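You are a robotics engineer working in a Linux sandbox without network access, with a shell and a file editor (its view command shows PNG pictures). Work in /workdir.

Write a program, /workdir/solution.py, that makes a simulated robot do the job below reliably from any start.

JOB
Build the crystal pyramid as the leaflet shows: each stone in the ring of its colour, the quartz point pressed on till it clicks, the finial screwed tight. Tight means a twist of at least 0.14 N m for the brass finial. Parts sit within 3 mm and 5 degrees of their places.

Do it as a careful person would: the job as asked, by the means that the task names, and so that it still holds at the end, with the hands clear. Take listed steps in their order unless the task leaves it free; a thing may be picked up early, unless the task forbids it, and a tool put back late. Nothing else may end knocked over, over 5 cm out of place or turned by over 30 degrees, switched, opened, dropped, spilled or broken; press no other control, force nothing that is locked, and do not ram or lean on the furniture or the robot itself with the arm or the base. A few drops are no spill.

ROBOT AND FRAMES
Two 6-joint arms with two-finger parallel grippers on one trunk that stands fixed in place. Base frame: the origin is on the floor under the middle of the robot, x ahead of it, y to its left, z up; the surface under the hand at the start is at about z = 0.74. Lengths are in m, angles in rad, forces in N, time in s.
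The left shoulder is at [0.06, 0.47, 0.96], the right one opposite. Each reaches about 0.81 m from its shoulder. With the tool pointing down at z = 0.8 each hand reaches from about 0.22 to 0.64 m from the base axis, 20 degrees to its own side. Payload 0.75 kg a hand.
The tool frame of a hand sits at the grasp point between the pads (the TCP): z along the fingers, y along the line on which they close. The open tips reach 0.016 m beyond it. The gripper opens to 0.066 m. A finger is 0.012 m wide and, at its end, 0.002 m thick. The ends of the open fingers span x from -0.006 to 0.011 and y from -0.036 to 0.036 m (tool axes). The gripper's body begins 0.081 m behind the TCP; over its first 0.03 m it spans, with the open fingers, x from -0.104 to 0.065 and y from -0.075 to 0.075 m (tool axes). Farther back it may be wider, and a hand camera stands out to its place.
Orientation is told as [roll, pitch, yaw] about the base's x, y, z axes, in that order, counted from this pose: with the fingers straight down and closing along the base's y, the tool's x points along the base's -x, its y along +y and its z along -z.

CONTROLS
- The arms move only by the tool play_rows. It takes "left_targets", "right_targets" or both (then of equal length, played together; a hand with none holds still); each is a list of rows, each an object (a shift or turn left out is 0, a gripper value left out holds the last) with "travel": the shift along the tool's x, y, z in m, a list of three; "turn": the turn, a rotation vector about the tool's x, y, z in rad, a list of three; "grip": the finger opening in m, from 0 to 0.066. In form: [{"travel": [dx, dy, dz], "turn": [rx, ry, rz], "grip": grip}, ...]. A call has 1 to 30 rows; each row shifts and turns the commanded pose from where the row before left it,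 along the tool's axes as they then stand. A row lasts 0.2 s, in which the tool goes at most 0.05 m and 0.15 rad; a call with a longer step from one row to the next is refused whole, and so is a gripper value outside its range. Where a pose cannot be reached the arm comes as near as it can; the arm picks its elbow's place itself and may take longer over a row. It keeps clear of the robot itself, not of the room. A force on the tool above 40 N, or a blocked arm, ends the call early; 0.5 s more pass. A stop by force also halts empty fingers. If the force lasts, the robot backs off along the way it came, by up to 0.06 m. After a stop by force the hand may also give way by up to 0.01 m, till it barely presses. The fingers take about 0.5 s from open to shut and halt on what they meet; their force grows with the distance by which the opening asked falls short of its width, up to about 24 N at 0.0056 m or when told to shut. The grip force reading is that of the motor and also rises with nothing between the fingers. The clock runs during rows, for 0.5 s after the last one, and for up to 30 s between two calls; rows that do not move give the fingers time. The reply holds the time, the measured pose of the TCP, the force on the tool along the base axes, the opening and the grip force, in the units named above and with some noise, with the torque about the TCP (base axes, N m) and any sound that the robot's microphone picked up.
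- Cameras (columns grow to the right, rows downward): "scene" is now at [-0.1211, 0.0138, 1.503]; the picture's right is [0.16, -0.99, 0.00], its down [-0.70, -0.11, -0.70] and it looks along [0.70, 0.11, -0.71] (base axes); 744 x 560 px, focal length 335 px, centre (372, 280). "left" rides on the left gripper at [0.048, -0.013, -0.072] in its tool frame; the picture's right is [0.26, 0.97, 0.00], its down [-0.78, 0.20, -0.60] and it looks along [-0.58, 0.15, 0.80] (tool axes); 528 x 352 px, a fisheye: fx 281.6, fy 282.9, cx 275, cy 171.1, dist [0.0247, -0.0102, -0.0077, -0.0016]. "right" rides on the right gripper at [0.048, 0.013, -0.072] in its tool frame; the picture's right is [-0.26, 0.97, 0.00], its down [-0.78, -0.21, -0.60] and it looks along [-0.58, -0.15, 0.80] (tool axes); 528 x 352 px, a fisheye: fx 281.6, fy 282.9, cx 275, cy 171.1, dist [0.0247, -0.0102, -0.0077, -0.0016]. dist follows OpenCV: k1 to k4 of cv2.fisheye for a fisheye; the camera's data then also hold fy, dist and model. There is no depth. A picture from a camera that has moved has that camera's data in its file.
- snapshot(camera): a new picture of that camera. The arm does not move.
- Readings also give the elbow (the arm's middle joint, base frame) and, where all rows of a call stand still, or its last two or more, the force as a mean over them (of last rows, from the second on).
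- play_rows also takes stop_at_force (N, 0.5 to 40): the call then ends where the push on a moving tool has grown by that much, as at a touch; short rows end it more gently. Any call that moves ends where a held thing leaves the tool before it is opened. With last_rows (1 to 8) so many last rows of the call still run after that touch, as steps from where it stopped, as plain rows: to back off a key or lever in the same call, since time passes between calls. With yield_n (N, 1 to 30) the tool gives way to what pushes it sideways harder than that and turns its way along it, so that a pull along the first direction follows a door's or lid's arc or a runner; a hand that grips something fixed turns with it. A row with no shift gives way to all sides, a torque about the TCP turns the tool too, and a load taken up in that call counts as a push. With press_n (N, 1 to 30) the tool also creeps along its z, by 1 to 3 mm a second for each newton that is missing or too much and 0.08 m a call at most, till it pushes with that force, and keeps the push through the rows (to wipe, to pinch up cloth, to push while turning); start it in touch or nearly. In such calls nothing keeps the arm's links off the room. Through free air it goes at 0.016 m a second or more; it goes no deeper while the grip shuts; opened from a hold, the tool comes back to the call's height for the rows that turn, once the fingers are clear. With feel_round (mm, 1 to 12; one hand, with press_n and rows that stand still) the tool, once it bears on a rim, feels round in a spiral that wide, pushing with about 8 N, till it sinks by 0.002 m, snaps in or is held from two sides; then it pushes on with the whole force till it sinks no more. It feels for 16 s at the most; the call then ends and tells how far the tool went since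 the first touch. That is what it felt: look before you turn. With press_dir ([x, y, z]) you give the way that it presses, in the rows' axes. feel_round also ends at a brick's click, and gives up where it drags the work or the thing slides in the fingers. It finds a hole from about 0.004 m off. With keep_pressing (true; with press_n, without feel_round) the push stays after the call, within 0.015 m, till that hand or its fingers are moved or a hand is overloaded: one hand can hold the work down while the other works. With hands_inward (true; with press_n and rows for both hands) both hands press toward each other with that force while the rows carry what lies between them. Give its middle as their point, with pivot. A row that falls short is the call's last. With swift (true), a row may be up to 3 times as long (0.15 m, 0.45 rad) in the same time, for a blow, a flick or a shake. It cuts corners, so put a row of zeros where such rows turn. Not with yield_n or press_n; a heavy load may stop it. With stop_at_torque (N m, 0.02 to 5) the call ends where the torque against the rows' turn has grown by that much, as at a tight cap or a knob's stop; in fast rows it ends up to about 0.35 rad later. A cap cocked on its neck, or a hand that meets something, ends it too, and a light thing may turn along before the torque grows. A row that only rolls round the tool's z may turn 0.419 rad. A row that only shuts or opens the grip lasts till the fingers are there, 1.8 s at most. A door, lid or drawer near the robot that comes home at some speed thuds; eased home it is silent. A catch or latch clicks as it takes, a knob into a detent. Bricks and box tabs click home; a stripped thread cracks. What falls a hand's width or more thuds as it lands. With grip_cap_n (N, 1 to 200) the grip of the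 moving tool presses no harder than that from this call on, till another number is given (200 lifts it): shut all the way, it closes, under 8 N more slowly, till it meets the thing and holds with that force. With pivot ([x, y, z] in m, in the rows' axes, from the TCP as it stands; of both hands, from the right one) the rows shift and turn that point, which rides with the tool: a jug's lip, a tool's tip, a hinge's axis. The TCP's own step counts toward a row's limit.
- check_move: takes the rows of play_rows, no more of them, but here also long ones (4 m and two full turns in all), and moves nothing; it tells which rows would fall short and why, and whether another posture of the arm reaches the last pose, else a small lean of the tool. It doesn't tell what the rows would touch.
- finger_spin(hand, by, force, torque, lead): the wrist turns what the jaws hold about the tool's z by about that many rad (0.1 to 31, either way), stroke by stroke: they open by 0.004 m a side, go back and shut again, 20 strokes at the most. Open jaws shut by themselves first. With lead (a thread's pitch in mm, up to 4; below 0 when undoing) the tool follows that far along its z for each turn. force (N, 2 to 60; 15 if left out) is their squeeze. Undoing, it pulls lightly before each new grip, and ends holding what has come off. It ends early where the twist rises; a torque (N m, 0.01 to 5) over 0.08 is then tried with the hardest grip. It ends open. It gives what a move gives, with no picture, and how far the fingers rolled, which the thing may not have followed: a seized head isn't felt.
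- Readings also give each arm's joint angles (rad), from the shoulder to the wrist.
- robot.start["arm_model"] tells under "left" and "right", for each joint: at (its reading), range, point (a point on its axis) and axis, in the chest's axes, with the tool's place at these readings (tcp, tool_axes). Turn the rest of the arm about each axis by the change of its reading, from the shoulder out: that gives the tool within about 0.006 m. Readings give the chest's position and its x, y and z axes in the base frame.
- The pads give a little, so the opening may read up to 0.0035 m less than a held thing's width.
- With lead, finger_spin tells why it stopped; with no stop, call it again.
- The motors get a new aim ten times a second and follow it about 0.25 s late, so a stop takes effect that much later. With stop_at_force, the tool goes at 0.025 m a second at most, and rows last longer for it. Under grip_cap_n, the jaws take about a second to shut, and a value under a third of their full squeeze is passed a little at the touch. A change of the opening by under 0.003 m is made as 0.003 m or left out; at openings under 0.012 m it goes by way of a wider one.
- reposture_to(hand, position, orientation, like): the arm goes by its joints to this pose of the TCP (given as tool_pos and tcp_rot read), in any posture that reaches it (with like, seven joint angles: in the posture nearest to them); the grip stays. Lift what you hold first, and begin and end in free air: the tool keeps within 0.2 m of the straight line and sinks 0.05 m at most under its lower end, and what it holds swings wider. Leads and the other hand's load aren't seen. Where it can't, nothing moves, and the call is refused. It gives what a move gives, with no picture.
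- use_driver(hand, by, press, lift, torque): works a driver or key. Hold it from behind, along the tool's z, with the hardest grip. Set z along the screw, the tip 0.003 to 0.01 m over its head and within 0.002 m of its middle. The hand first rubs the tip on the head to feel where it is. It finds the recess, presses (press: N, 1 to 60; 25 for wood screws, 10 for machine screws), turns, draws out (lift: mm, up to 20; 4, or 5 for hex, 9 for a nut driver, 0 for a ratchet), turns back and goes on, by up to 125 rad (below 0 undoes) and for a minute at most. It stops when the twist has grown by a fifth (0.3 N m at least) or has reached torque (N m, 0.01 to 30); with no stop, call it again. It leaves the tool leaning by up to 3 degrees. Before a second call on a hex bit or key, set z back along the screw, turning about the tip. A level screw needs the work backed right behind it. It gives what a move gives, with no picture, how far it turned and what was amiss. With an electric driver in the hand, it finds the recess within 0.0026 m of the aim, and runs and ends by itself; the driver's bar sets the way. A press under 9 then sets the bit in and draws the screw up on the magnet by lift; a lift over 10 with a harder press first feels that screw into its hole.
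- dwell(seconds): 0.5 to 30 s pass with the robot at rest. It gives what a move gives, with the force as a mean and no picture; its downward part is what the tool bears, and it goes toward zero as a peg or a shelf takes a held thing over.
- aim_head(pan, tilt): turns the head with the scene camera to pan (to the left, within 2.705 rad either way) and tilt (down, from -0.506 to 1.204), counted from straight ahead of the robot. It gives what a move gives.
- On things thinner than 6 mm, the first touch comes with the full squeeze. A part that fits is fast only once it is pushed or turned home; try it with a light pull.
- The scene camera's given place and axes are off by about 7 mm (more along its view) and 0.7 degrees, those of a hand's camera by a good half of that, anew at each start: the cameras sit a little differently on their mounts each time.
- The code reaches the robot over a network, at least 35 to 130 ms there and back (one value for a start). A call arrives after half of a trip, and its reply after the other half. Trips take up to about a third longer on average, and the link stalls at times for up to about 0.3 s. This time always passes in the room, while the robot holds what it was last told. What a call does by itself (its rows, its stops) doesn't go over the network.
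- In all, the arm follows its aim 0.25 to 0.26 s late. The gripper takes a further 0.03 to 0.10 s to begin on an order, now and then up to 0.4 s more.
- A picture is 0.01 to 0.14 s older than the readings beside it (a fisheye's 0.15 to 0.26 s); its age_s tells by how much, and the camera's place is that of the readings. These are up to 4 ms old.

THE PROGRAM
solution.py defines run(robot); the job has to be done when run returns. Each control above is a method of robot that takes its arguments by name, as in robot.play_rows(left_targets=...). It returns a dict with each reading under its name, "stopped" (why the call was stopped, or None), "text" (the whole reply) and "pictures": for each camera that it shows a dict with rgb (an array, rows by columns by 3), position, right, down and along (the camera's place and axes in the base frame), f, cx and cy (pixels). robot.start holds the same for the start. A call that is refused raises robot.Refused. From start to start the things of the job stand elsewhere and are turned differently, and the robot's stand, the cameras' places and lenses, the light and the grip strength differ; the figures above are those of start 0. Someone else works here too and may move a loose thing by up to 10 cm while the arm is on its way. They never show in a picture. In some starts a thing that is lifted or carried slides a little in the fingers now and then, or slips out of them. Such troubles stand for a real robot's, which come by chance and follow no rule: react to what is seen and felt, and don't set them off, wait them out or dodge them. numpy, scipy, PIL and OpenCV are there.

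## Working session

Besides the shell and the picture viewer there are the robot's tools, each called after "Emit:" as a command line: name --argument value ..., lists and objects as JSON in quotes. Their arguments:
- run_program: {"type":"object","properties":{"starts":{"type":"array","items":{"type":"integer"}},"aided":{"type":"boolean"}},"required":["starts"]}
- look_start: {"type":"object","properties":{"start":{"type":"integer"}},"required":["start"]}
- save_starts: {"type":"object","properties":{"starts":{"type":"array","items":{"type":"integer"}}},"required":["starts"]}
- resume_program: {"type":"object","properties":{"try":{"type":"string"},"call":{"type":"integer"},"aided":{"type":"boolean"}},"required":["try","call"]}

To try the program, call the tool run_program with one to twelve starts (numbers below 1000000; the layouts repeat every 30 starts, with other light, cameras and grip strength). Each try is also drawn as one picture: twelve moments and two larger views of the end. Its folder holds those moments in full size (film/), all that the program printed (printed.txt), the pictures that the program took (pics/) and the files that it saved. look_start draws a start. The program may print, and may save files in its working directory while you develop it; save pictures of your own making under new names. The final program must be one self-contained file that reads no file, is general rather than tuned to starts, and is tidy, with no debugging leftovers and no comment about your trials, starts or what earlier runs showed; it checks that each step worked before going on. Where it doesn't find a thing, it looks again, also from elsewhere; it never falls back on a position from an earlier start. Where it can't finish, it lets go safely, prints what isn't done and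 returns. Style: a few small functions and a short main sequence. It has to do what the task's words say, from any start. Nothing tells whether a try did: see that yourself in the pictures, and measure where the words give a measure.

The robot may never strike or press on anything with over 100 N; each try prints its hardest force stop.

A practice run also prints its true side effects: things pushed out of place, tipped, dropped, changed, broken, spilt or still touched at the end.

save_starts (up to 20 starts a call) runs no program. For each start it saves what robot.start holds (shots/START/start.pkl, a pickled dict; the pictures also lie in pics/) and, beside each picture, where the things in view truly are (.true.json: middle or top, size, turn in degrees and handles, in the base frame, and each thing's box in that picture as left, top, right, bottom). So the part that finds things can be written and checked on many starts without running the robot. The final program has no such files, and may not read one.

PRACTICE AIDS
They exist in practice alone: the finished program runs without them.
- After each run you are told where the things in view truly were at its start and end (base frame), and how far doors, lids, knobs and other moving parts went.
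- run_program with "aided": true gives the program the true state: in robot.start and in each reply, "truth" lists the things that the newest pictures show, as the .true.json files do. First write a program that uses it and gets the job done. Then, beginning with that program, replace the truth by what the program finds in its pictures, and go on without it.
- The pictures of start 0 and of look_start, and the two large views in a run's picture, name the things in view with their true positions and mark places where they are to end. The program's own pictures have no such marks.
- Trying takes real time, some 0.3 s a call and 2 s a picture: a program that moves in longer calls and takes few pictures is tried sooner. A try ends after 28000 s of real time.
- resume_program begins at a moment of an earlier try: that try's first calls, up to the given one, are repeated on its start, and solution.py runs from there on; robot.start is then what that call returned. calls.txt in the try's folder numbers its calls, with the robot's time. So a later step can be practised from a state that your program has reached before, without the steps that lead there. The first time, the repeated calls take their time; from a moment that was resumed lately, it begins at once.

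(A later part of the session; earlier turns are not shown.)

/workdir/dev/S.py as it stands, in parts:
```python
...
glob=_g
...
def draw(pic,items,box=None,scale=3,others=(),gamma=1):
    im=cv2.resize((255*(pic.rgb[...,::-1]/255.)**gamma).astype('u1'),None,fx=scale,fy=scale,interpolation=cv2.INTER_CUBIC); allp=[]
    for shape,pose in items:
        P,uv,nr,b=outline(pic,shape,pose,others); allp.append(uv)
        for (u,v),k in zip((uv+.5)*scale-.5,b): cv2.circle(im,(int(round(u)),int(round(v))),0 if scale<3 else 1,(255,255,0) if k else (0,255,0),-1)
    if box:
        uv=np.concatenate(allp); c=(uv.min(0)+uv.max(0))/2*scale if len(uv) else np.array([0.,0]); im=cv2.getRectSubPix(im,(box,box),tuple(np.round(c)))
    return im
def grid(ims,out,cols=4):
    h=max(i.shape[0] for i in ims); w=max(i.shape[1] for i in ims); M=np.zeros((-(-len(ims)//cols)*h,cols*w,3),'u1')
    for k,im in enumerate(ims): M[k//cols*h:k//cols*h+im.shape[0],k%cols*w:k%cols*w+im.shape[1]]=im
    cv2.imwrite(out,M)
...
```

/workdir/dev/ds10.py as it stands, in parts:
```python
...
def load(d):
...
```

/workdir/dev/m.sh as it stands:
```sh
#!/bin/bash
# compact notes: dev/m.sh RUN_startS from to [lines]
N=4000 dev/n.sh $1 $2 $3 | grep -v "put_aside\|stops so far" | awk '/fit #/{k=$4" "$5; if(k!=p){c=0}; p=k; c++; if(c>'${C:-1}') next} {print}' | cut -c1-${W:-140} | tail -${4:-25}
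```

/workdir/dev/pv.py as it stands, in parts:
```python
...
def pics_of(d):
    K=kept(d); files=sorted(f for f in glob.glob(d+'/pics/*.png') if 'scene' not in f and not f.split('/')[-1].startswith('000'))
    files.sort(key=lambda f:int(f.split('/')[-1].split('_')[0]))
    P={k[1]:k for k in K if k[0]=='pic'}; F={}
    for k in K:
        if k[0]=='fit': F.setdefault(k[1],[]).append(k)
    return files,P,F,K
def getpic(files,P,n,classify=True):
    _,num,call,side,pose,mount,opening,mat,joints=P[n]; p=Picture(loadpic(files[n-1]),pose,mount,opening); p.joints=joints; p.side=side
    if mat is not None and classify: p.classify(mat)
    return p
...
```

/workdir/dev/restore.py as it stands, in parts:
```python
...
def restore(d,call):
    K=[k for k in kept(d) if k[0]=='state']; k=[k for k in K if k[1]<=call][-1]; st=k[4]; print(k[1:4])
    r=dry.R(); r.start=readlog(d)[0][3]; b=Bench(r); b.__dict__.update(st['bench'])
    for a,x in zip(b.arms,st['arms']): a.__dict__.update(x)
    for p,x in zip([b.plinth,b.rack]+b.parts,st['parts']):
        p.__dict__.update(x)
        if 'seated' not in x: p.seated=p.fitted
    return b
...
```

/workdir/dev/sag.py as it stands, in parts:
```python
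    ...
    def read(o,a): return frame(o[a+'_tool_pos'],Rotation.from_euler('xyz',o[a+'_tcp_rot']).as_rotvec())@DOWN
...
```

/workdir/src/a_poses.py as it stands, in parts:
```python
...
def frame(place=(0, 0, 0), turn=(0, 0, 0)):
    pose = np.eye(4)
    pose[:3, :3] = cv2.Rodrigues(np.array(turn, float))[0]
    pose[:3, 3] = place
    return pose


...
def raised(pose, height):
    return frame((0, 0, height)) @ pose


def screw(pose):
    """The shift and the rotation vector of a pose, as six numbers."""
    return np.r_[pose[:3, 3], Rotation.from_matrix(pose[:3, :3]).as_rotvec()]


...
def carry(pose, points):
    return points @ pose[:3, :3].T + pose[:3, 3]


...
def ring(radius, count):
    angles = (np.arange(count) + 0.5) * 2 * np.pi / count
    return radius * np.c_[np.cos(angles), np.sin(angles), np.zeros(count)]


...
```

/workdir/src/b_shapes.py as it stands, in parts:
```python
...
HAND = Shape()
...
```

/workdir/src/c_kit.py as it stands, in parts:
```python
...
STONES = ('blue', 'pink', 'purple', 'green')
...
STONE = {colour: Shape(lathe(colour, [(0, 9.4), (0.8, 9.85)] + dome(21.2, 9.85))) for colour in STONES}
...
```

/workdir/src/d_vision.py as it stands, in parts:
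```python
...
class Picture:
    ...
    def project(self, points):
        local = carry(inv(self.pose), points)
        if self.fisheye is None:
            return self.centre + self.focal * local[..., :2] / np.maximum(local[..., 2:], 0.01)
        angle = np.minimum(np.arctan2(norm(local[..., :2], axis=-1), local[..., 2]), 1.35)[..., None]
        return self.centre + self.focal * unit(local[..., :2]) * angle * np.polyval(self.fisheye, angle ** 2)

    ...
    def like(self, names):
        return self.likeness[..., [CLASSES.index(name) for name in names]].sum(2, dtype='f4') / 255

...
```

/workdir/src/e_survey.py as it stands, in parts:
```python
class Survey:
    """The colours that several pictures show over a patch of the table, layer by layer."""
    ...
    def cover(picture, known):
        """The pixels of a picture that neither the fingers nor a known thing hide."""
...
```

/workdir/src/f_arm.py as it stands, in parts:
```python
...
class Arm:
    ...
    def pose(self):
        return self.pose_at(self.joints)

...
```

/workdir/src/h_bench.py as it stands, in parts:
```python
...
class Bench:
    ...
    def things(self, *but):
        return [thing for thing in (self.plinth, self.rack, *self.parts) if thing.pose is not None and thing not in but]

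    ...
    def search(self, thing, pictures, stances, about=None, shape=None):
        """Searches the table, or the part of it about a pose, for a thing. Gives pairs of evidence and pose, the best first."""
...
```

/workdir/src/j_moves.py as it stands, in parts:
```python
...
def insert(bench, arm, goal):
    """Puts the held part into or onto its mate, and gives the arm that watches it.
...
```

```bash
cd /workdir && cat dev/n.sh; grep -n "stone" runs/019_start185/notes.txt | grep -v "fit #\|search\|seating\|resting" | cut -c1-150 | head -40
```

```text
#!/bin/bash
# dev/n.sh run_dir from to [pattern]
awk -v a=${2:-0} -v b=${3:-99999} '($1+0>=a && $1+0<=b)' runs/$1/notes.txt | grep -v "play_rows {[^}]*} {\"[a-z]* joints allow" | grep -v "force on the tool changed by as much" | sed -E 's/"[a-z]+ joints allow a turn[^]]*\],? ?//; s/ +/ /g; s/\[ /[/g; s/\{.stop_at_force.: ([0-9]+)\}/F\1/' | grep -E "${4:-.}" | cut -c1-220 | head -${N:-70}
36:  76   184   ferry pink stone 
38:  76   184    pick left pink stone [ 1 -4 32] [322 202 740]
561: 374   719  fit_part blue stone 
564: 374   719   pick left blue stone [-1 -1 32] [362 433 740]
568: 381   738    TROUBLE the blue stone has moved
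606: 407   797  fit_part blue stone 
609: 407   797   pick left blue stone [-1  1 32] [324 382 740]
626: 432   853   check_seat blue stone FITTED [-0.7  0.4  0.4 -2.7 -2.1  0. ]
627: 432   853  fit_part pink stone 
630: 432   853   pick left pink stone [ 1  1 32] [314 276 740]
660: 457   895   check_seat pink stone FITTED [-0.8 -0.   0.3 -1.9 -4.5 -0. ]
661: 457   895  fit_part purple stone 
664: 457   895   pick left purple stone [ 0 -4 31] [459 491 740]
718: 499   961   check_seat purple stone LOOSE [   1.7    0.     8.4   23.5 -111.2  -10.1]
721: 499   961   pick left purple stone [-8  0 29] [339 181 765]
731: 512   986    TROUBLE the purple stone is not in the fingers
739: 539  1053   ferry purple stone 
741: 539  1053    pick left purple stone [ 0  2 32] [343 186 765]
746: 549  1074     TROUBLE the purple stone is not in the fingers
754: 576  1139   ferry purple stone 
756: 576  1139    pick left purple stone [ 2 -1 32] [334 184 765]
761: 586  1167     TROUBLE the purple stone is not in the fingers
769: 612  1228   ferry purple stone 
771: 612  1228    pick left purple stone [-2  1 32] [337 186 765]
776: 622  1252     TROUBLE the purple stone is not in the fingers
784: 649  1320   ferry purple stone 
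786: 649  1320    pick left purple stone [ 0 -2 32] [335 178 765]
796: 660  1348     TROUBLE the purple stone is not in the fingers
803: 686  1410   look_for purple stone 
824: 693  1432     check_seat purple stone FITTED [-1.  -1.  -0.5  4.8 -6.2  0. ]
825: 693  1432   check_seat pink stone FITTED [-0.3  0.1  1.3 -1.  -3.5 -0. ]
826: 693  1432   check_seat blue stone FITTED [-0.2  0.1  0.4 -0.9 -2.4  0. ]
832: 693  1432  fit_part green stone 
835: 693  1432   pick left green stone [-2  1 32] [593 107 740]
865: 717  1476   check_seat green stone FITTED [ -0.3   1.6   0.7 -11.5  -4.7  -0. ]
1336: 830  1680   check_seat blue stone FITTED [ 0.  -0.1  0.5  0.3 -1.4 -0. ]
1339: 830  1680   check_seat pink stone FITTED [-0.   0.2  1.2 -1.5 -0.5  0. ]
1358: 830  1680   check_seat purple stone FITTED [0. 0. 0. 0. 0. 0.]
1361: 830  1680   check_seat green stone FITTED [ 0.7  0.4 -0.1  2.   6.  -0. ]
```

```bash
cd /workdir && grep -h "check_seat.*stone" runs/01[89]_*/notes.txt | awk '{print $6}' | sort | uniq -c; grep -H "check_seat.*stone" runs/01[89]_*/notes.txt | grep -v FITTED | cut -c6-150 | head -40
```

```text
    336 FITTED
      1 LOOSE
      9 NONE
018_start124/notes.txt: 510   993     check_seat purple stone NONE 
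018_start139/notes.txt: 460   908     check_seat purple stone NONE 
018_start139/notes.txt: 762  1484    check_seat green stone NONE 
018_start139/notes.txt: 769  1516     check_seat green stone NONE 
018_start139/notes.txt: 892  1818     check_seat green stone NONE 
018_start139/notes.txt:1002  2089     check_seat green stone NONE 
018_start139/notes.txt:1116  2369     check_seat green stone NONE 
018_start139/notes.txt:1228  2645     check_seat green stone NONE 
018_start143/notes.txt: 161   376     check_seat green stone NONE 
019_start185/notes.txt: 499   961   check_seat purple stone LOOSE [   1.7    0.     8.4   23.5 -111.2  -10.1]
```

```bash
cd /workdir && C=2 W=150 dev/m.sh 019_start185 457 499 50; echo; grep -n "fit_part purple" runs/019_start127/notes.txt
```

```text
 457 895 fit #98 PLINTH q0.96 c0.86 [0.1 0.2 0.3 -3.6 -3. -0.3]
 457 895 fit #98 pink q0.81 c0.97 [-0.8 -0. 0.3 -1.1 -4.8 0. ]
 457 895 fit #98 pink q0.84 c0.97 [-0.8 -0. 0.3 -1.9 -4.5 -0. ]
 457 895 check_seat pink stone FITTED [-0.8 -0. 0.3 -1.9 -4.5 -0. ]
 457 895 fit_part purple stone 
 457 895 seating purple stone ideal plan(3.4 left 30)
 457 895 seating purple stone plan(4.5 left 30)
 457 895 pick left purple stone [0 -4 31] [459 491 740]
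 462 906 fit #99 purple q0.91 c0.93 [-1.6 -1.8 -0.5 -0. -0.1 0. ]
 465 910 touch [-0.9 0.5 0.4] z 24.84 [-1.7 0. 0.5]
 466 912 touch [1.7 -0.5 0.1] z 19.58 [-1.6 -0.4 1.4]
 467 912 grip 18.4
 468 915 insert left [339 182 756] 
 474 928 fit #100 PLINTH q0.94 c0.91 [0.2 0.4 -1.2 -2.1 -1. 4.3]
 474 928 fit #100 purple q0.85 c0.79 [0.2 0.6 -0.6 -3. -0.8 0.4]
 474 928 fit #100 purple q0.82 c0.80 [0.1 0.9 -1.1 -33. -0.9 0.4]
 476 932 fit #101 PLINTH q0.93 c0.83 [0.1 -0. -0.4 -1.2 -0.6 -0.6]
 476 932 fit #101 purple q0.91 c0.77 [0.2 0.6 -0.6 12.2 -1.1 0.5]
 476 932 fit #101 purple q0.88 c0.78 [0. -0. -0. -0.8 0.2 -0.1]
 478 934 touch [0.6 0.2 0.6] z 28.17 [-2.5 2. 1.5]
 479 935 touch MET [0.9 -0.1 9. ] z 26.08 [-0.7 0.8 2.7]
 479 935 check_landing left 
 480 935 fit #102 PLINTH q0.92 c0.83 [0. -0. -0.2 -0.5 -0.6 -0.8]
 480 935 fit #102 purple q0.65 c0.63 [-0. 0.5 0. -1.9 -2.5 -0. ]
 482 939 fit #103 PLINTH q0.94 c0.90 [-0.1 0.5 0. -2. -0.3 1.5]
 482 939 fit #103 purple q0.84 c0.79 [0.1 -0.3 0.2 -4.9 -2. 1.1]
 482 939 fit #103 purple q0.81 c0.79 [0.1 -0.5 0.2 -12. -1.6 0.9]
 484 942 fit #104 PLINTH q0.93 c0.84 [-0. -0.4 -0.4 -0.7 -0.3 -0.2]
 484 942 fit #104 purple q0.90 c0.82 [0.1 -0.3 0.1 1.9 -1. 0.5]
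 484 942 fit #104 purple q0.88 c0.82 [0.1 -0.1 0.3 31.9 -0.4 -0.1]
 486 945 touch [0.7 -0.9 0.7] z 28.35 [0.1 0.3 1.4]
 487 946 touch MET [-0.8 0.3 5.3] z 22.4 [-0.1 -3.6 -3. ]
 487 946 check_landing left 
 488 946 fit #105 PLINTH q0.93 c0.83 [-0.1 0.1 -0.2 -0.3 -0.3 0.4]
 490 950 fit #106 PLINTH q0.94 c0.93 [0.1 0.3 -0. -2.1 -0.7 -1.9]
 490 950 fit #106 purple q0.91 c0.81 [0.2 -0.6 0.1 -22.5 0.7 -0.5]
 490 950 fit #106 purple q0.87 c0.83 [0.1 -0.5 -0.2 -72.8 0.6 -0.1]
 492 953 fit #107 PLINTH q0.93 c0.83 [-0.1 -0.3 -0.3 -0.3 0. 1.1]
 492 953 fit #107 purple q0.86 c0.79 [0.1 -0.8 0.4 -13.4 -0.1 0. ]
 492 953 fit #107 purple q0.88 c0.79 [0. -0.8 0.4 -13.5 0.4 -0.2]
 494 956 touch [0.7 1.5 -1. ] z 26.68 [-3.1 2.6 4.2]
 495 957 touch [-0.2 -4.7 4.3] z 21.52 [-1.4 -2.1 7.4]
 499 961 fit #108 PLINTH q0.95 c0.92 [-0.4 -0.7 0.2 -2. -2.6 -0.8]
 499 961 fit #108 purple q0.50 c0.93 [0.3 0.1 0.3 1.4 1.5 0. ]
 499 961 fit #108 purple q0.49 c0.93 [0.2 0.1 0.3 0.3 1.3 0. ]
 499 961 check_seat purple stone LOOSE [1.7 0. 8.4 23.5 -111.2 -10.1]
 499 961 seating purple stone ideal plan(3.7 left -30)
 499 961 seating purple stone plan(6.3 left -30)
 499 961 pick left purple stone [-8 0 29] [339 181 765]

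483: 367   740  fit_part purple stone 
```

```bash
cd /workdir && cat > dev/entered.py <<'E'
import sys; sys.path.insert(0,'/workdir/dev')
from S import *
import re
R={}
for d in sorted(sum([glob.glob('/workdir/runs/%s_start*'%r) for r in sys.argv[1:]],[])):
    lines=open(d+'/notes.txt').read().split('\n'); part=None; last=None; ins=False
    for l in lines:
        w=l.split()
        if len(w)<4: continue
        if w[2]=='fit_part': part=' '.join(w[3:]).split()[-1] if 'stone' in l else ' '.join(w[3:])
        if w[2]=='insert': ins=True; last=None; felt=False
        if w[2]=='TROUBLE': ins=False
        if ins and w[2]=='check_landing': last=None; felt=False
        if ins and w[2]=='touch': last=np.array(re.search(r'\[(.*?)\]',l).group(1).split(),float); z=float(l.split(' z ')[1].split()[0]); n=w[0]
        if ins and w[2]=='pressed' and w[3]=='feel': felt=True
        if ins and w[2] in('check_seat','click_home','screw_tight'):
            ins=False
            if last is not None: R.setdefault(part,[]).append((round(norm(last[:2]),1),z,felt,d[-12:],n,l.split('check_seat')[-1].split('[')[0].split()[-1]))
for p,r in R.items():
    x=np.array([a[0] for a in r]); print(p,len(r),'xy pct',np.percentile(x,[50,90,97,100]),'z',np.percentile([a[1] for a in r],[0,50,90,100]))
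    print('   ',[(a[0],a[1],a[3][:3]+a[3][-3:],a[4],a[5][:3]) for a in sorted(r,reverse=True)[:5]])
E
python3 dev/entered.py 018 019 | cut -c1-260
```

```text
spindle 23 xy pct [0.7  1.08 1.1  1.1 ] z [ 7.81  9.92 13.04 18.03]
    [(np.float64(1.1), 10.16, '019182', '147', 'FIT'), (np.float64(1.1), 9.86, '018142', '146', 'FIT'), (np.float64(1.1), 9.64, '018145', '157', 'FIT'), (np.float64(1.0), 12.88, '019170', '200', 'FIT'), (np.float64(1.0), 9.92, '019139', '133', 'FIT')]
disc 23 xy pct [0.8  1.5  1.87 2.  ] z [24.76 25.52 26.51 26.62]
    [(np.float64(2.0), 26.1, '019139', '158', 'FIT'), (np.float64(1.8), 25.29, '018149', '169', 'FIT'), (np.float64(1.5), 25.02, '018157', '162', 'FIT'), (np.float64(1.5), 24.9, '018142', '172', 'FIT'), (np.float64(1.2), 25.22, '018154', '221', 'FIT')]
coil 22 xy pct [1.15 1.58 1.86 2.3 ] z [34.46 35.45 36.31 37.33]
    [(np.float64(2.3), 35.03, '019149', '247', 'FIT'), (np.float64(1.6), 35.33, '019180', '206', 'FIT'), (np.float64(1.6), 34.46, '018141', '228', 'FIT'), (np.float64(1.4), 36.23, '018142', '196', 'FIT'), (np.float64(1.4), 35.71, '019163', '176', 'FIT')]
quartz point 23 xy pct [1.9  2.56 2.83 2.9 ] z [58.55 63.54 64.57 66.25]
    [(np.float64(2.9), 63.41, '018149', '271', 'lef'), (np.float64(2.8), 63.54, '018127', '211', 'rig'), (np.float64(2.6), 66.25, '018154', '340', 'lef'), (np.float64(2.4), 63.63, '018124', '274', 'rig'), (np.float64(2.4), 63.4, '019159', '208', 'lef')]
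tall post 88 xy pct [0.9  1.6  2.12 3.3 ] z [ 8.55 10.35 11.2  17.59]
    [(np.float64(3.3), 10.8, '018149', '398', 'FIT'), (np.float64(2.5), 11.21, '019180', '348', 'FIT'), (np.float64(2.3), 10.55, '019166', '420', 'FIT'), (np.float64(2.0), 9.84, '019181', '386', 'FIT'), (np.float64(1.9), 10.52, '019182', '330', 'FIT')]
stone 84 xy pct [0.8  1.47 1.75 4.7 ] z [16.2  18.23 19.73 22.8 ]
    [(np.float64(4.7), 21.52, '019185', '495', 'LOO'), (np.float64(2.3), 20.64, '018141', '412', 'FIT'), (np.float64(1.9), 18.24, '018124', '609', 'FIT'), (np.float64(1.6), 18.78, '018139', '344', 'FIT'), (np.float64(1.6), 18.44, '018124', '691', 'FIT')]
short post 88 xy pct [0.8  1.3  1.72 3.1 ] z [ 8.74 10.26 12.52 17.57]
    [(np.float64(3.1), 17.57, '019127', '589', 'FIT'), (np.float64(2.4), 11.98, '018154', '757', 'FIT'), (np.float64(1.9), 17.27, '018127', '635', 'FIT'), (np.float64(1.6), 9.89, '019170', '524', 'FIT'), (np.float64(1.5), 8.74, '018141', '516', 'FIT')]
tie frame 21 xy pct [1.4 3.  3.7 3.7] z [59.92 60.73 61.91 63.57]
    [(np.float64(3.7), 61.91, '019185', '853', 'FIT'), (np.float64(3.7), 60.82, '019159', '723', 'FIT'), (np.float64(3.0), 60.73, '018154', '793', 'FIT'), (np.float64(2.7), 62.49, '018141', '665', 'FIT'), (np.float64(2.6), 60.21, '019149', '851', 'FIT')]
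pyramid frame 20 xy pct [1.15 2.71 3.14 3.6 ] z [104.04 111.66 113.21 113.8 ]
    [(np.float64(3.6), 109.95, '019181', '997', 'FIT'), (np.float64(2.8), 112.92, '019170', '727', 'FIT'), (np.float64(2.7), 110.11, '018154', '838', 'FIT'), (np.float64(2.5), 112.54, '018142', '692', 'FIT'), (np.float64(1.9), 109.08, '018147', '962', 'FIT')]
finial 19 xy pct [ 1.    1.54  6.76 12.7 ] z [173.78 182.81 183.26 190.24]
    [(np.float64(12.7), 173.78, '019166', '967', 'lef'), (np.float64(1.7), 190.24, '019159', '877', 'lef'), (np.float64(1.5), 183.19, '018145', '780', 'lef'), (np.float64(1.5), 182.79, '019163', '648', 'lef'), (np.float64(1.5), 182.7, '019170', '776', 'lef')]
```

```bash
cd /workdir && C=1 W=150 dev/m.sh 019_start127 367 520 400 | grep -v "PLINTH\|search" | tail -42
```

```text
 457 928 fit #97 green q0.86 c0.91 [-0.1 0. 0.3 -1.5 7. 0.2]
 459 932 fit #98 green q0.86 c0.93 [-0.1 0. 0.3 -2.3 9.9 0.2]
 461 934 touch [1.1 -1.7 1.4] z 29.3 [1.1 -1.8 2. ]
 462 936 touch [0.1 0.7 0.6] z 18.04 [0.5 -0.7 0.7]
 466 941 fit #99 green q0.73 c0.97 [0.6 0.8 0.3 -10.6 4. 0. ]
 466 941 check_seat green stone FITTED [0.6 0.8 0.3 -10.6 4. 0. ]
 466 941 fit_part short post 
 466 941 seating short post ideal plan(0.9 left 10)
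 466 941 seating short post plan(1.5 left 0)
 466 941 pick left short post [0 -2 44] [443 225 746]
 471 955 fit #100 SHORT_POST q0.82 c0.92 [-1.3 0.7 -0. -3.3 1.1 0. ]
 474 961 touch [-0.1 -0.9 1. ] z 43.94 [-0.5 0.4 1. ]
 475 963 touch [-0. -0.5 -0.2] z 37.78 [0.9 -1.2 1.2]
 476 964 grip 10.7
 477 966 insert left [376 189 750] 
 482 972 fit #101 SHORT_POST q0.67 c0.93 [0.1 -0.3 0.2 -6.1 -3.3 -0.1]
 484 976 fit #102 SHORT_POST q0.84 c0.93 [0.1 -0.4 0.1 -9.8 -2.8 -0.1]
 486 979 touch [-0.9 1.3 -0.9] z 26.82 [-0.3 0.3 1. ]
 487 981 touch MET [0.8 0.2 5.5] z 10.18 [-0.5 0.2 1.2]
 488 981 fit #103 SHORT_POST q0.73 c0.92 [0. 0.1 0.2 -4.4 0.9 -0. ]
 492 986 fit #104 SHORT_POST q0.79 c0.92 [0.1 0.3 -0.1 -0.8 3.6 0. ]
 492 986 check_seat short post FITTED [0.1 0.3 -0.1 -0.8 3.6 0. ]
 492 986 fit_part short post 
 492 986 seating short post ideal plan(2.0 left 0)
 492 986 seating short post plan(2.6 left 0)
 492 986 pick left short post [0 -2 44] [443 265 746]
 498 994 fit #105 SHORT_POST q0.84 c0.92 [-1.5 1. -0. 3.5 5.7 -0. ]
 501 1000 touch [-0. -0.5 0.5] z 43.49 [0.1 -0.1 2.1]
 502 1001 touch [-0.3 -0.2 -0.2] z 37.82 [1. 0.8 0.7]
 503 1002 grip 10.7
 504 1004 insert left [232 186 750] 
 509 1014 fit #106 SHORT_POST q0.67 c0.92 [0.1 -0.3 0.4 -1.5 -0.9 -0. ]
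 511 1018 fit #107 SHORT_POST q0.72 c0.92 [0.1 -0.6 -0.2 -9.7 -2.1 0. ]
 513 1022 touch [-1. 0.9 -0.5] z 27.6 [0.1 -0.4 0.8]
 514 1024 touch MET [0.7 -0.6 4.6] z 9.67 [-0.2 0.4 4.9]
 515 1024 fit #108 SHORT_POST q0.75 c0.90 [-0. 0.3 -0.2 7.1 -0.8 0. ]
 519 1029 fit #109 SHORT_POST q0.69 c0.92 [-0.2 -0.6 -0.1 -2.3 -5.8 -0. ]
 519 1029 check_seat short post FITTED [-0.2 -0.6 -0.1 -2.3 -5.8 -0. ]
 519 1029 fit_part short post 
 519 1029 seating short post ideal plan(1.9 left 0)
 519 1029 seating short post plan(2.5 left 0)
 519 1029 pick left short post [0 -2 44] [443 305 746]
```

```bash
cd /workdir && C=1 W=150 dev/m.sh 019_start127 367 446 400 | grep -v "PLINTH\|search" | grep -v " fit #.*\(POST\|TIE\|PYR\|FIN\|green\|QUARTZ\|blue\|pink\)" | tail -42; grep "check_seat purple" runs/019_start127/notes.txt | cut -c1-130 | head
```

```text
 367 740 fit_part purple stone 
 367 740 seating purple stone ideal plan(4.4 left 0)
 367 740 seating purple stone plan(inf None None)
 367 740 ferry purple stone 
 367 740 resting purple stone plan(4.5 left 30)
 367 740 pick left purple stone [-4 2 31] [557 64 740]
 373 753 fit #78 purple q0.76 c0.96 [-0.5 1.8 -0.2 0. -0. -0. ]
 376 758 touch [-0.9 -0.6 -0.6] z 24.17 [-2.4 1.9 1. ]
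 377 759 touch [-0. -2.1 1.2] z 20.99 [-2. 0.4 1.4]
 378 760 touch [1. -0.5 0.5] z 20.27 [-0.5 0.3 1.5]
 379 760 grip 18.5
 380 763 set_down left [363 323 740] 
 385 772 fit #79 purple q0.89 c0.82 [0.2 -0.2 -0.4 -3.5 -5.7 0.1]
 387 776 touch MET [-0.6 1.9 4.5] z 0.53 [-0.9 -0.2 5.2]
 391 780 fit #80 purple q0.85 c0.96 [-3.4 2.9 -0.2 0.1 0. 0. ]
 391 780 seating purple stone plan(4.9 left 0)
 391 780 pick left purple stone [0 -2 32] [359 322 740]
 397 790 fit #81 purple q0.76 c0.94 [3.5 -3.4 0.1 0.1 -0. 0. ]
 400 795 touch [0.5 0. 0.5] z 25.42 [0.8 -1. 1.8]
 401 796 touch [-0.3 0.3 -0.9] z 19.04 [0.4 -0.8 0.7]
 402 797 grip 18.7
 403 799 insert left [246 116 756] 
 407 808 > play_rows {} {'stopped': 'stopped in row 6 (left hand): the held thing left the tool; the commanded pose is now the measured one', 'stopped
 407 808 TROUBLE the purple stone has slipped out of the fingers
 407 808 take_stock 
 407 808 look_around 
 428 854 inspect 
 434 869 look_for purple stone 
 434 869 inspect 
 440 887 fit #95 purple q0.67 c0.98 [-0.8 -1. 0.6 9. -15.8 -0. ]
 440 887 check_seat purple stone FITTED [-0.8 -1. 0.6 9. -15.8 -0. ]
 440 887 check_seat pink stone FITTED [-0.1 -0.2 1. 5.4 1.7 0. ]
 440 887 check_seat blue stone FITTED [-0.3 -0.1 1.4 1. -2.6 0. ]
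 440 887 check_seat tall post FITTED [0.3 -0.2 0.1 2.7 0.3 -0. ]
 440 887 check_seat tall post FITTED [0.1 -0.2 0.3 3.5 -0.8 -0. ]
 440 887 check_seat tall post FITTED [-0. -0.9 0.3 -0.4 -0.8 0. ]
 440 887 check_seat tall post FITTED [0.4 -0.1 0.1 9.6 -3.8 0. ]
 440 887 check_seat quartz point FITTED [-0.2 -0.2 1.4 0.9 -3.5 -0. ]
 440 887 fit_part green stone 
 440 887 seating green stone ideal plan(3.3 right 30)
 440 887 seating green stone plan(5.4 left 0)
 440 887 pick left green stone [-2 0 32] [546 245 740]
 440   887     check_seat purple stone FITTED [ -0.8  -1.    0.6   9.  -15.8  -0. ]
 601  1177   check_seat purple stone FITTED [-0.7 -0.9  1.5  6.8 -2.9 -0. ]
 662  1332   check_seat purple stone FITTED [ -1.1  -0.2   0.5   2.6 -11.8  -0. ]
 724  1490   check_seat purple stone FITTED [-0.6 -0.2  0.4  0.6 -4.3 -0. ]
 779  1645   check_seat purple stone FITTED [-0.8 -0.5  0.2  2.6 -8.5 -0. ]
 833  1801   check_seat purple stone FITTED [ -0.7  -1.9   1.1  12.8 -11.1  -0. ]
 895  1962   check_seat purple stone FITTED [ 0.  -1.7  1.1 14.9  1.5  0. ]
 953  2124   check_seat purple stone FITTED [-1.1 -1.4  1.7 12.8 -8.7 -0. ]
1013  2294   check_seat purple stone FITTED [-0.5 -0.7 -0.2  6.3 -5.8 -0. ]
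1079  2463   check_seat purple stone FITTED [-0.7 -1.1  0.2  8.4 -3.9 -0. ]
```

```bash
cd /workdir && cat > dev/st1.py <<'E'
import sys; sys.path.insert(0,'/workdir/dev')
from pv import *
import restore
def case(d,call,ns,name):
    d='/workdir/runs/'+d; b=restore.restore(d,call); files,P,F,K=pics_of(d)
    pics=[getpic(files,P,n) for n in ns]
    for p,n in zip(pics,ns):
        if n in F: p.pose=F[n][-1][6]
    part=[p for p in b.parts if p.name.startswith(name)][0]
    return b,part,pics
CASES=[('019_start127',440,[95,96,97],'purple'),('019_start127',662,[128,129,130],'purple'),('019_start185',540,[108,109,121],'purple'),('019_start185',693,[169,170,171],'purple')]
if __name__=='__main__':
    ims=[]
    for c in CASES[1:]:
        b,part,pics=case(*c); seat=b.plinth.pose@part.seat
        for p in pics:
            uv=p.project(carry(seat,np.array([[0,0,0.018]])))[0]
            im=draw(p,[(part.shape,seat)],None,2,b.things(part),0.8); ims.append(cv2.getRectSubPix(im,(240,240),tuple(np.round(uv*2))))
            lk=cv2.resize((255*p.like((c[3],))).astype('u1'),None,fx=2,fy=2); ims.append(cv2.cvtColor(cv2.getRectSubPix(lk,(240,240),tuple(np.round(uv*2))),cv2.COLOR_GRAY2BGR))
    grid(ims,'/tmp/v.png',6)
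E
python3 dev/st1.py
```

```text
(662, 'take_stock', '')
(512, 'take_stock', '')
(693, 'fit_part', 'green stone')
```

View /tmp/v.png

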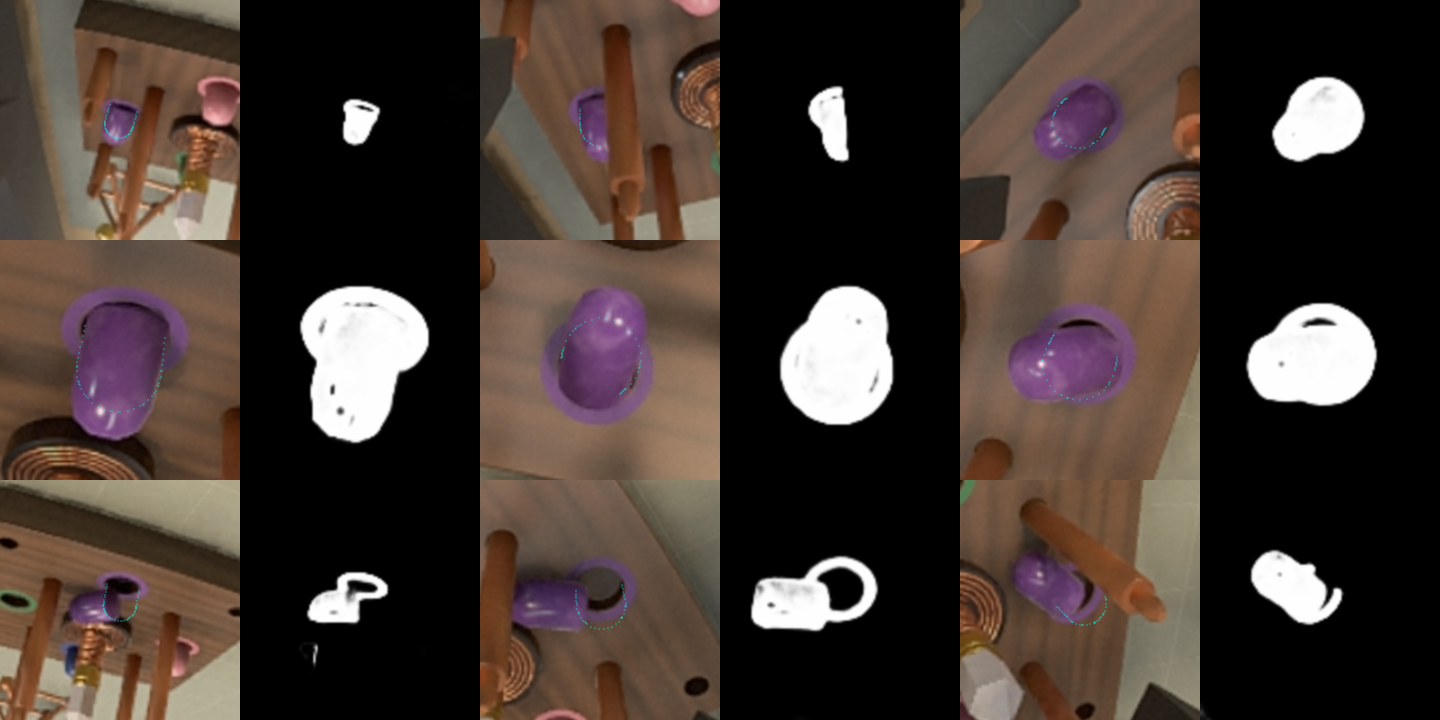

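```bash
cd /workdir && cat > dev/sil.py <<'E'
import sys; sys.path.insert(0,'/workdir/dev')
from pv import *
from scipy.optimize import differential_evolution
def silhouette(picture, points):
    hull = cv2.convexHull(np.round(8 * picture.project(points)).astype('i4'))
    return cv2.fillConvexPoly(np.zeros(picture.rgb.shape[:2], 'u1'), hull, 1, shift=3) > 0
class Blob:
    def __init__(self, pictures, shape, mouth, known):
        self.points, self.level, self.views = shape.rims[::3, :3], mouth[2], []
        for picture in pictures:
            own, (inner, outer, near) = picture.like(shape.colours[:1]), (silhouette(picture, mouth + ring(radius, 24)) for radius in (0.0102, 0.0162, 0.06))
            self.views.append((picture, (own - (1 - own) * Survey.cover(picture, known)) * (inner | ~outer)))
        self.area = sum(weights[weights > 0.3].sum() for _, weights in self.views) + 20
    def overlap(self, pose):
        points = np.maximum(carry(pose, self.points), (-1, -1, self.level))
        return sum(weights[silhouette(picture, points)].sum() for picture, weights in self.views) / self.area
    def fit(self, guess, spread):
        middle = frame(self.points.mean(0))
        moved = lambda x: guess @ middle @ frame(x[:3]*spread[:3], np.r_[x[3:]*spread[3:5], 0]) @ inv(middle)
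        best = differential_evolution(lambda x: 0.004 * x @ x - self.overlap(moved(x)), [(-2, 2)] * 5, maxiter=30, popsize=6, seed=0, polish=False, x0=np.zeros(5), tol=0)
        return self.overlap(moved(best.x)), moved(best.x)
if __name__=='__main__':
    import st1
    ims=[]
    for c in st1.CASES:
        b,part,pics=st1.case(*c); seat=b.plinth.pose@part.seat; t=time.time()
        known=np.concatenate([t.skin for t in b.things(part,b.plinth)])
        B=Blob(pics,part.shape,carry(seat,np.array([0,0,part.depth])),known)
        o,pose=B.fit(raised(seat,0.005),np.array([0.01,0.01,0.008,0.25,0.25]))
        print(c,'seat %.2f'%B.overlap(seat),['%.2f'%Blob([p],part.shape,carry(seat,np.array([0,0,part.depth])),known).overlap(seat) for p in pics],'best %.2f'%o,screw(inv(seat)@pose)*1e3,'%.1fs'%(time.time()-t))
        for p in pics:
            uv=p.project(carry(seat,np.array([[0,0,0.018]])))[0]
            im=draw(p,[(part.shape,pose)],None,2,b.things(part),0.8); ims.append(cv2.getRectSubPix(im,(240,240),tuple(np.round(uv*2))))
    grid(ims,'/tmp/v.png',6)
E
python3 dev/sil.py
```

```text
(440, 'fit_part', 'green stone')
('019_start127', 440, [95, 96, 97], 'purple') seat 0.66 ['0.64', '0.02', '0.82'] best 0.85 [   0.86    1.94    5.05  491.62 -165.48    0.  ] 1.1s
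(662, 'take_stock', '')
('019_start127', 662, [128, 129, 130], 'purple') seat 0.68 ['0.69', '0.63', '0.66'] best 0.91 [  0.2    2.62   5.87 496.21 -98.63   0.  ] 1.0s
(512, 'take_stock', '')
('019_start185', 540, [108, 109, 121], 'purple') seat 0.68 ['0.68', '0.70', '0.64'] best 0.94 [ -2.03  -0.08   6.6  -23.16 450.12   0.  ] 0.9s
(693, 'fit_part', 'green stone')
('019_start185', 693, [169, 170, 171], 'purple') seat -0.07 ['-0.01', '-0.43', '0.29'] best 0.76 [  23.59  -13.06   10.14  -16.21 -481.06   -0.  ] 0.9s
```

View /tmp/v.png

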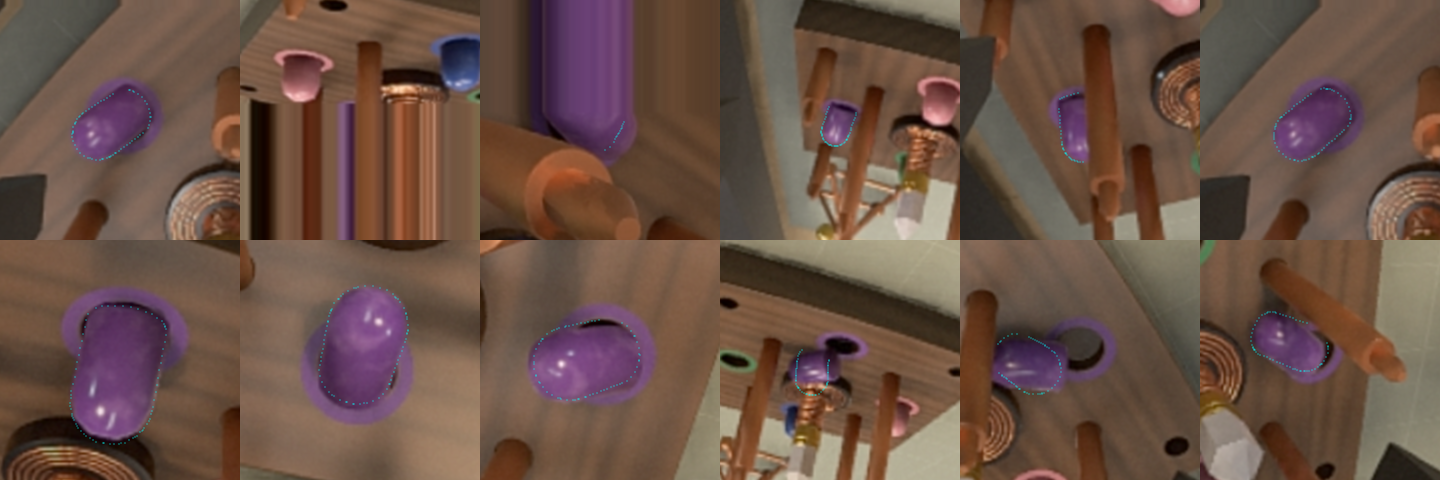

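```bash
cd /workdir && cat > dev/sil2.py <<'E'
import sys; sys.path.insert(0,'/workdir/dev')
from sil import *
out=[]
for d in sorted(glob.glob('/workdir/runs/01[89]_start*')):
    files,P,F,K=pics_of(d)
    for n,fs in F.items():
        fs=[f for f in fs if f[2] in STONE and len(f[8])==6 and abs(f[8][0]-0.0012)<1e-9 and f[8][3]<0.03]
        if not fs: continue
        p=getpic(files,P,n)
        for name in {f[2] for f in fs}:
            f=max([f for f in fs if f[2]==name],key=lambda f:f[5]); p.pose=f[6]
            known=np.concatenate([carry(T,(SH[k] if k else HAND).skin) for k,T in f[7] if k!='PLINTH'])
            mouth=carry(f[3],np.array([0,0,0.0095])); B=Blob([p],STONE[name],mouth,known)
            out.append((d[-12:],n,name,f[5],B.overlap(f[3]),B.overlap(f[4]),B.area,norm(mouth-p.pose[:3,3])))
pickle.dump(out,open('/tmp/sil2.pkl','wb'))
A=np.array([o[3:] for o in out]); print(len(A))
for nm,m in (('close',A[:,4]<0.13),('far',A[:,4]>=0.13)):
    print(nm,m.sum(),'seat',np.percentile(A[m,1],[1,5,10,25,50,90]),'fit',np.percentile(A[m,2],[1,5,10,25,50,90]),'area',np.percentile(A[m,3],[1,10,50]))
for o in sorted([o for o in out if o[7]<0.13],key=lambda o:o[5])[:25]: print(o[:3],np.array(o[3:]))
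E
time python3 dev/sil2.py
```

```text
870
close 2 seat [0.8  0.8  0.81 0.82 0.84 0.88] fit [0.85 0.86 0.86 0.88 0.91 0.95] area [1683.87 1689.39 1713.9 ]
far 868 seat [-0.94  0.02  0.24  0.43  0.65  0.85] fit [-0.94  0.03  0.25  0.46  0.67  0.87] area [ 48.98 172.03 423.75]
('019_start159', 89, 'purple') [   0.85    0.8     0.85 1683.26    0.13]
('019_start159', 96, 'green') [   0.88    0.89    0.96 1744.54    0.13]
real	1m15.780s
user	1m14.450s
sys	0m1.140s
```

```bash
cd /workdir && cat > dev/sil3.py <<'E'
import sys; sys.path.insert(0,'/workdir/dev')
from sil import *
out=pickle.load(open('/tmp/sil2.pkl','rb')); A=np.array([o[3:] for o in out])
for lo,hi in ((0,200),(200,400),(400,700),(700,1200),(1200,9999)):
    m=(A[:,3]>=lo)&(A[:,3]<hi); print(lo,hi,m.sum(),'seat',np.percentile(A[m,1],[1,5,10,25,50,90]),'fit',np.percentile(A[m,2],[1,5,10,25,50,90]))
for c in STONES:
    m=np.array([o[2]==c for o in out]); print(c,np.percentile(A[m,2],[5,25,50,90]))
ims=[]
big=sorted([o for o in out if o[6]>700],key=lambda o:o[5])
for o in big[:24:2]:
    d='/workdir/runs/'+o[0]; files,P,F,K=pics_of(d); p=getpic(files,P,o[1])
    f=max([f for f in F[o[1]] if f[2]==o[2]],key=lambda f:f[5]); p.pose=f[6]; print(o[:3],np.array(o[3:]))
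    uv=p.project(carry(f[3],np.array([[0,0,0.018]])))[0]
    im=draw(p,[(STONE[o[2]],f[4])],None,2,(),0.8); ims.append(cv2.getRectSubPix(im,(240,240),tuple(np.round(uv*2))))
    lk=cv2.resize((255*p.like((o[2],))).astype('u1'),(240,160)); ims.append(cv2.cvtColor(lk,cv2.COLOR_GRAY2BGR))
grid(ims,'/tmp/v.png',6)
E
python3 dev/sil3.py
```

```text
0 200 122 seat [-4.72 -0.63 -0.01  0.26  0.58  0.75] fit [-4.54 -0.63  0.    0.26  0.59  0.74]
200 400 263 seat [-1.04 -0.54  0.03  0.4   0.7   0.82] fit [-1.03 -0.56  0.04  0.43  0.71  0.84]
400 700 325 seat [-0.03  0.25  0.32  0.4   0.59  0.86] fit [-0.04  0.28  0.35  0.42  0.61  0.86]
700 1200 126 seat [-0.04  0.31  0.42  0.55  0.64  0.93] fit [-0.03  0.33  0.45  0.55  0.62  0.91]
1200 9999 34 seat [0.6  0.64 0.65 0.7  0.75 0.9 ] fit [0.63 0.68 0.69 0.73 0.84 0.93]
blue [0.27 0.66 0.75 0.87]
pink [0.27 0.37 0.46 0.64]
purple [0.3  0.68 0.76 0.88]
green [-0.71  0.09  0.59  0.89]
('019_start185', 170, 'purple') [  0.48  -0.43  -0.4  703.58   0.24]
('018_start139', 170, 'pink') [  0.9    0.27   0.28 949.5    0.27]
('018_start139', 272, 'pink') [   0.88    0.29    0.31 1017.04    0.27]
('018_start139', 204, 'pink') [   0.85    0.31    0.32 1022.98    0.27]
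('018_start139', 153, 'pink') [  0.83   0.35   0.36 949.42   0.27]
('019_start127', 129, 'pink') [  0.8    0.37   0.4  761.15   0.24]
('018_start139', 106, 'pink') [  0.71   0.42   0.45 903.5    0.25]
('019_start159', 415, 'pink') [  0.88   0.42   0.46 708.91   0.28]
('018_start139', 152, 'pink') [  0.83   0.45   0.49 736.52   0.25]
('018_start141', 142, 'pink') [  0.73   0.51   0.5  928.34   0.23]
('019_start166', 114, 'pink') [  0.81   0.49   0.51 752.51   0.24]
('019_start166', 189, 'pink') [  0.82   0.5    0.53 754.38   0.24]
```

View /tmp/v.png

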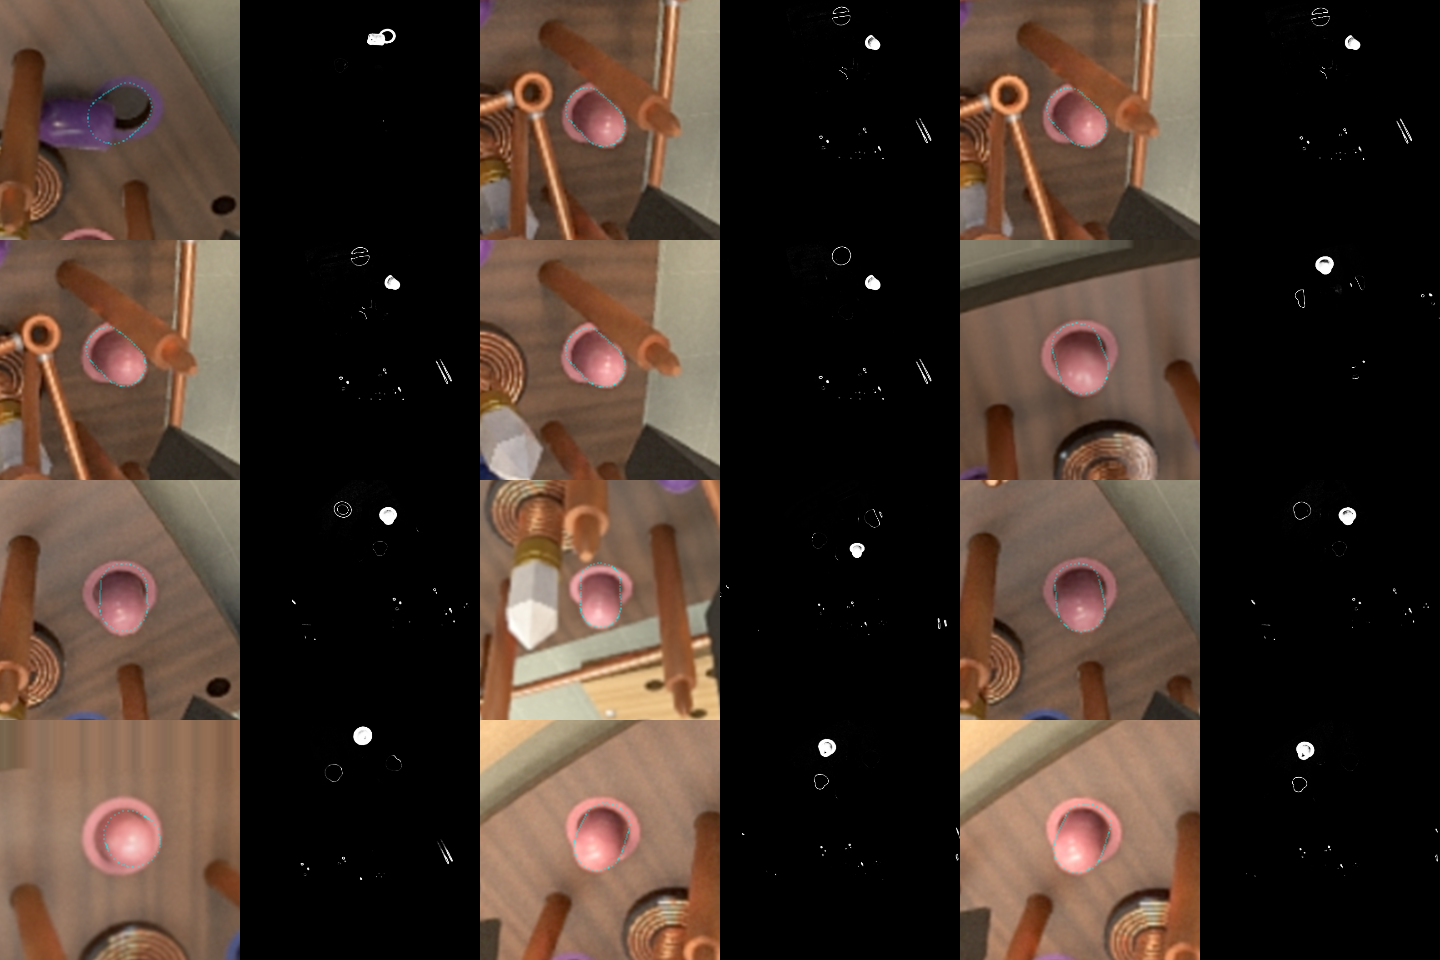

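```bash
cd /workdir && cat > dev/sil4.py <<'E'
import sys; sys.path.insert(0,'/workdir/dev')
from sil import *
out=pickle.load(open('/tmp/sil2.pkl','rb'))
ims=[]
big=sorted([o for o in out if o[2]=='green' and o[6]>100],key=lambda o:o[5])
for o in big[:48:4]:
    d='/workdir/runs/'+o[0]; files,P,F,K=pics_of(d); p=getpic(files,P,o[1])
    f=max([f for f in F[o[1]] if f[2]==o[2]],key=lambda f:f[5]); p.pose=f[6]; print(o[:3],np.array(o[3:]))
    uv=p.project(carry(f[3],np.array([[0,0,0.018]])))[0]
    im=draw(p,[(STONE[o[2]],f[4])],None,2,(),0.8); ims.append(cv2.getRectSubPix(im,(240,160),tuple(np.round(uv*2))))
    lk=cv2.resize((255*p.like((o[2],))).astype('u1'),None,fx=2,fy=2); ims.append(cv2.cvtColor(cv2.getRectSubPix(lk,(240,160),tuple(np.round(uv*2))),cv2.COLOR_GRAY2BGR))
grid(ims,'/tmp/v.png',6)
E
python3 dev/sil4.py
```

```text
('018_start143', 45, 'green') [  0.27  -1.63  -1.5  217.73   0.27]
('018_start139', 274, 'green') [  0.49  -0.87  -0.86 285.27   0.3 ]
('018_start139', 170, 'green') [  0.69  -0.77  -0.78 342.07   0.25]
('018_start139', 240, 'green') [  0.55  -0.56  -0.58 327.79   0.3 ]
('018_start139', 171, 'green') [  0.72  -0.04  -0.02 193.87   0.46]
('018_start139', 239, 'green') [  0.55  -0.02   0.   198.02   0.46]
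('019_start159', 389, 'green') [  0.72   0.02   0.02 309.49   0.3 ]
('019_start166', 171, 'green') [  0.83   0.03   0.03 177.05   0.42]
('018_start127', 194, 'green') [  0.88   0.03   0.03 201.16   0.46]
('018_start157', 145, 'green') [  0.91   0.04   0.04 285.02   0.47]
('018_start127', 177, 'green') [  0.91   0.04   0.04 197.2    0.46]
('019_start127', 139, 'green') [  0.88   0.05   0.05 195.52   0.46]
```

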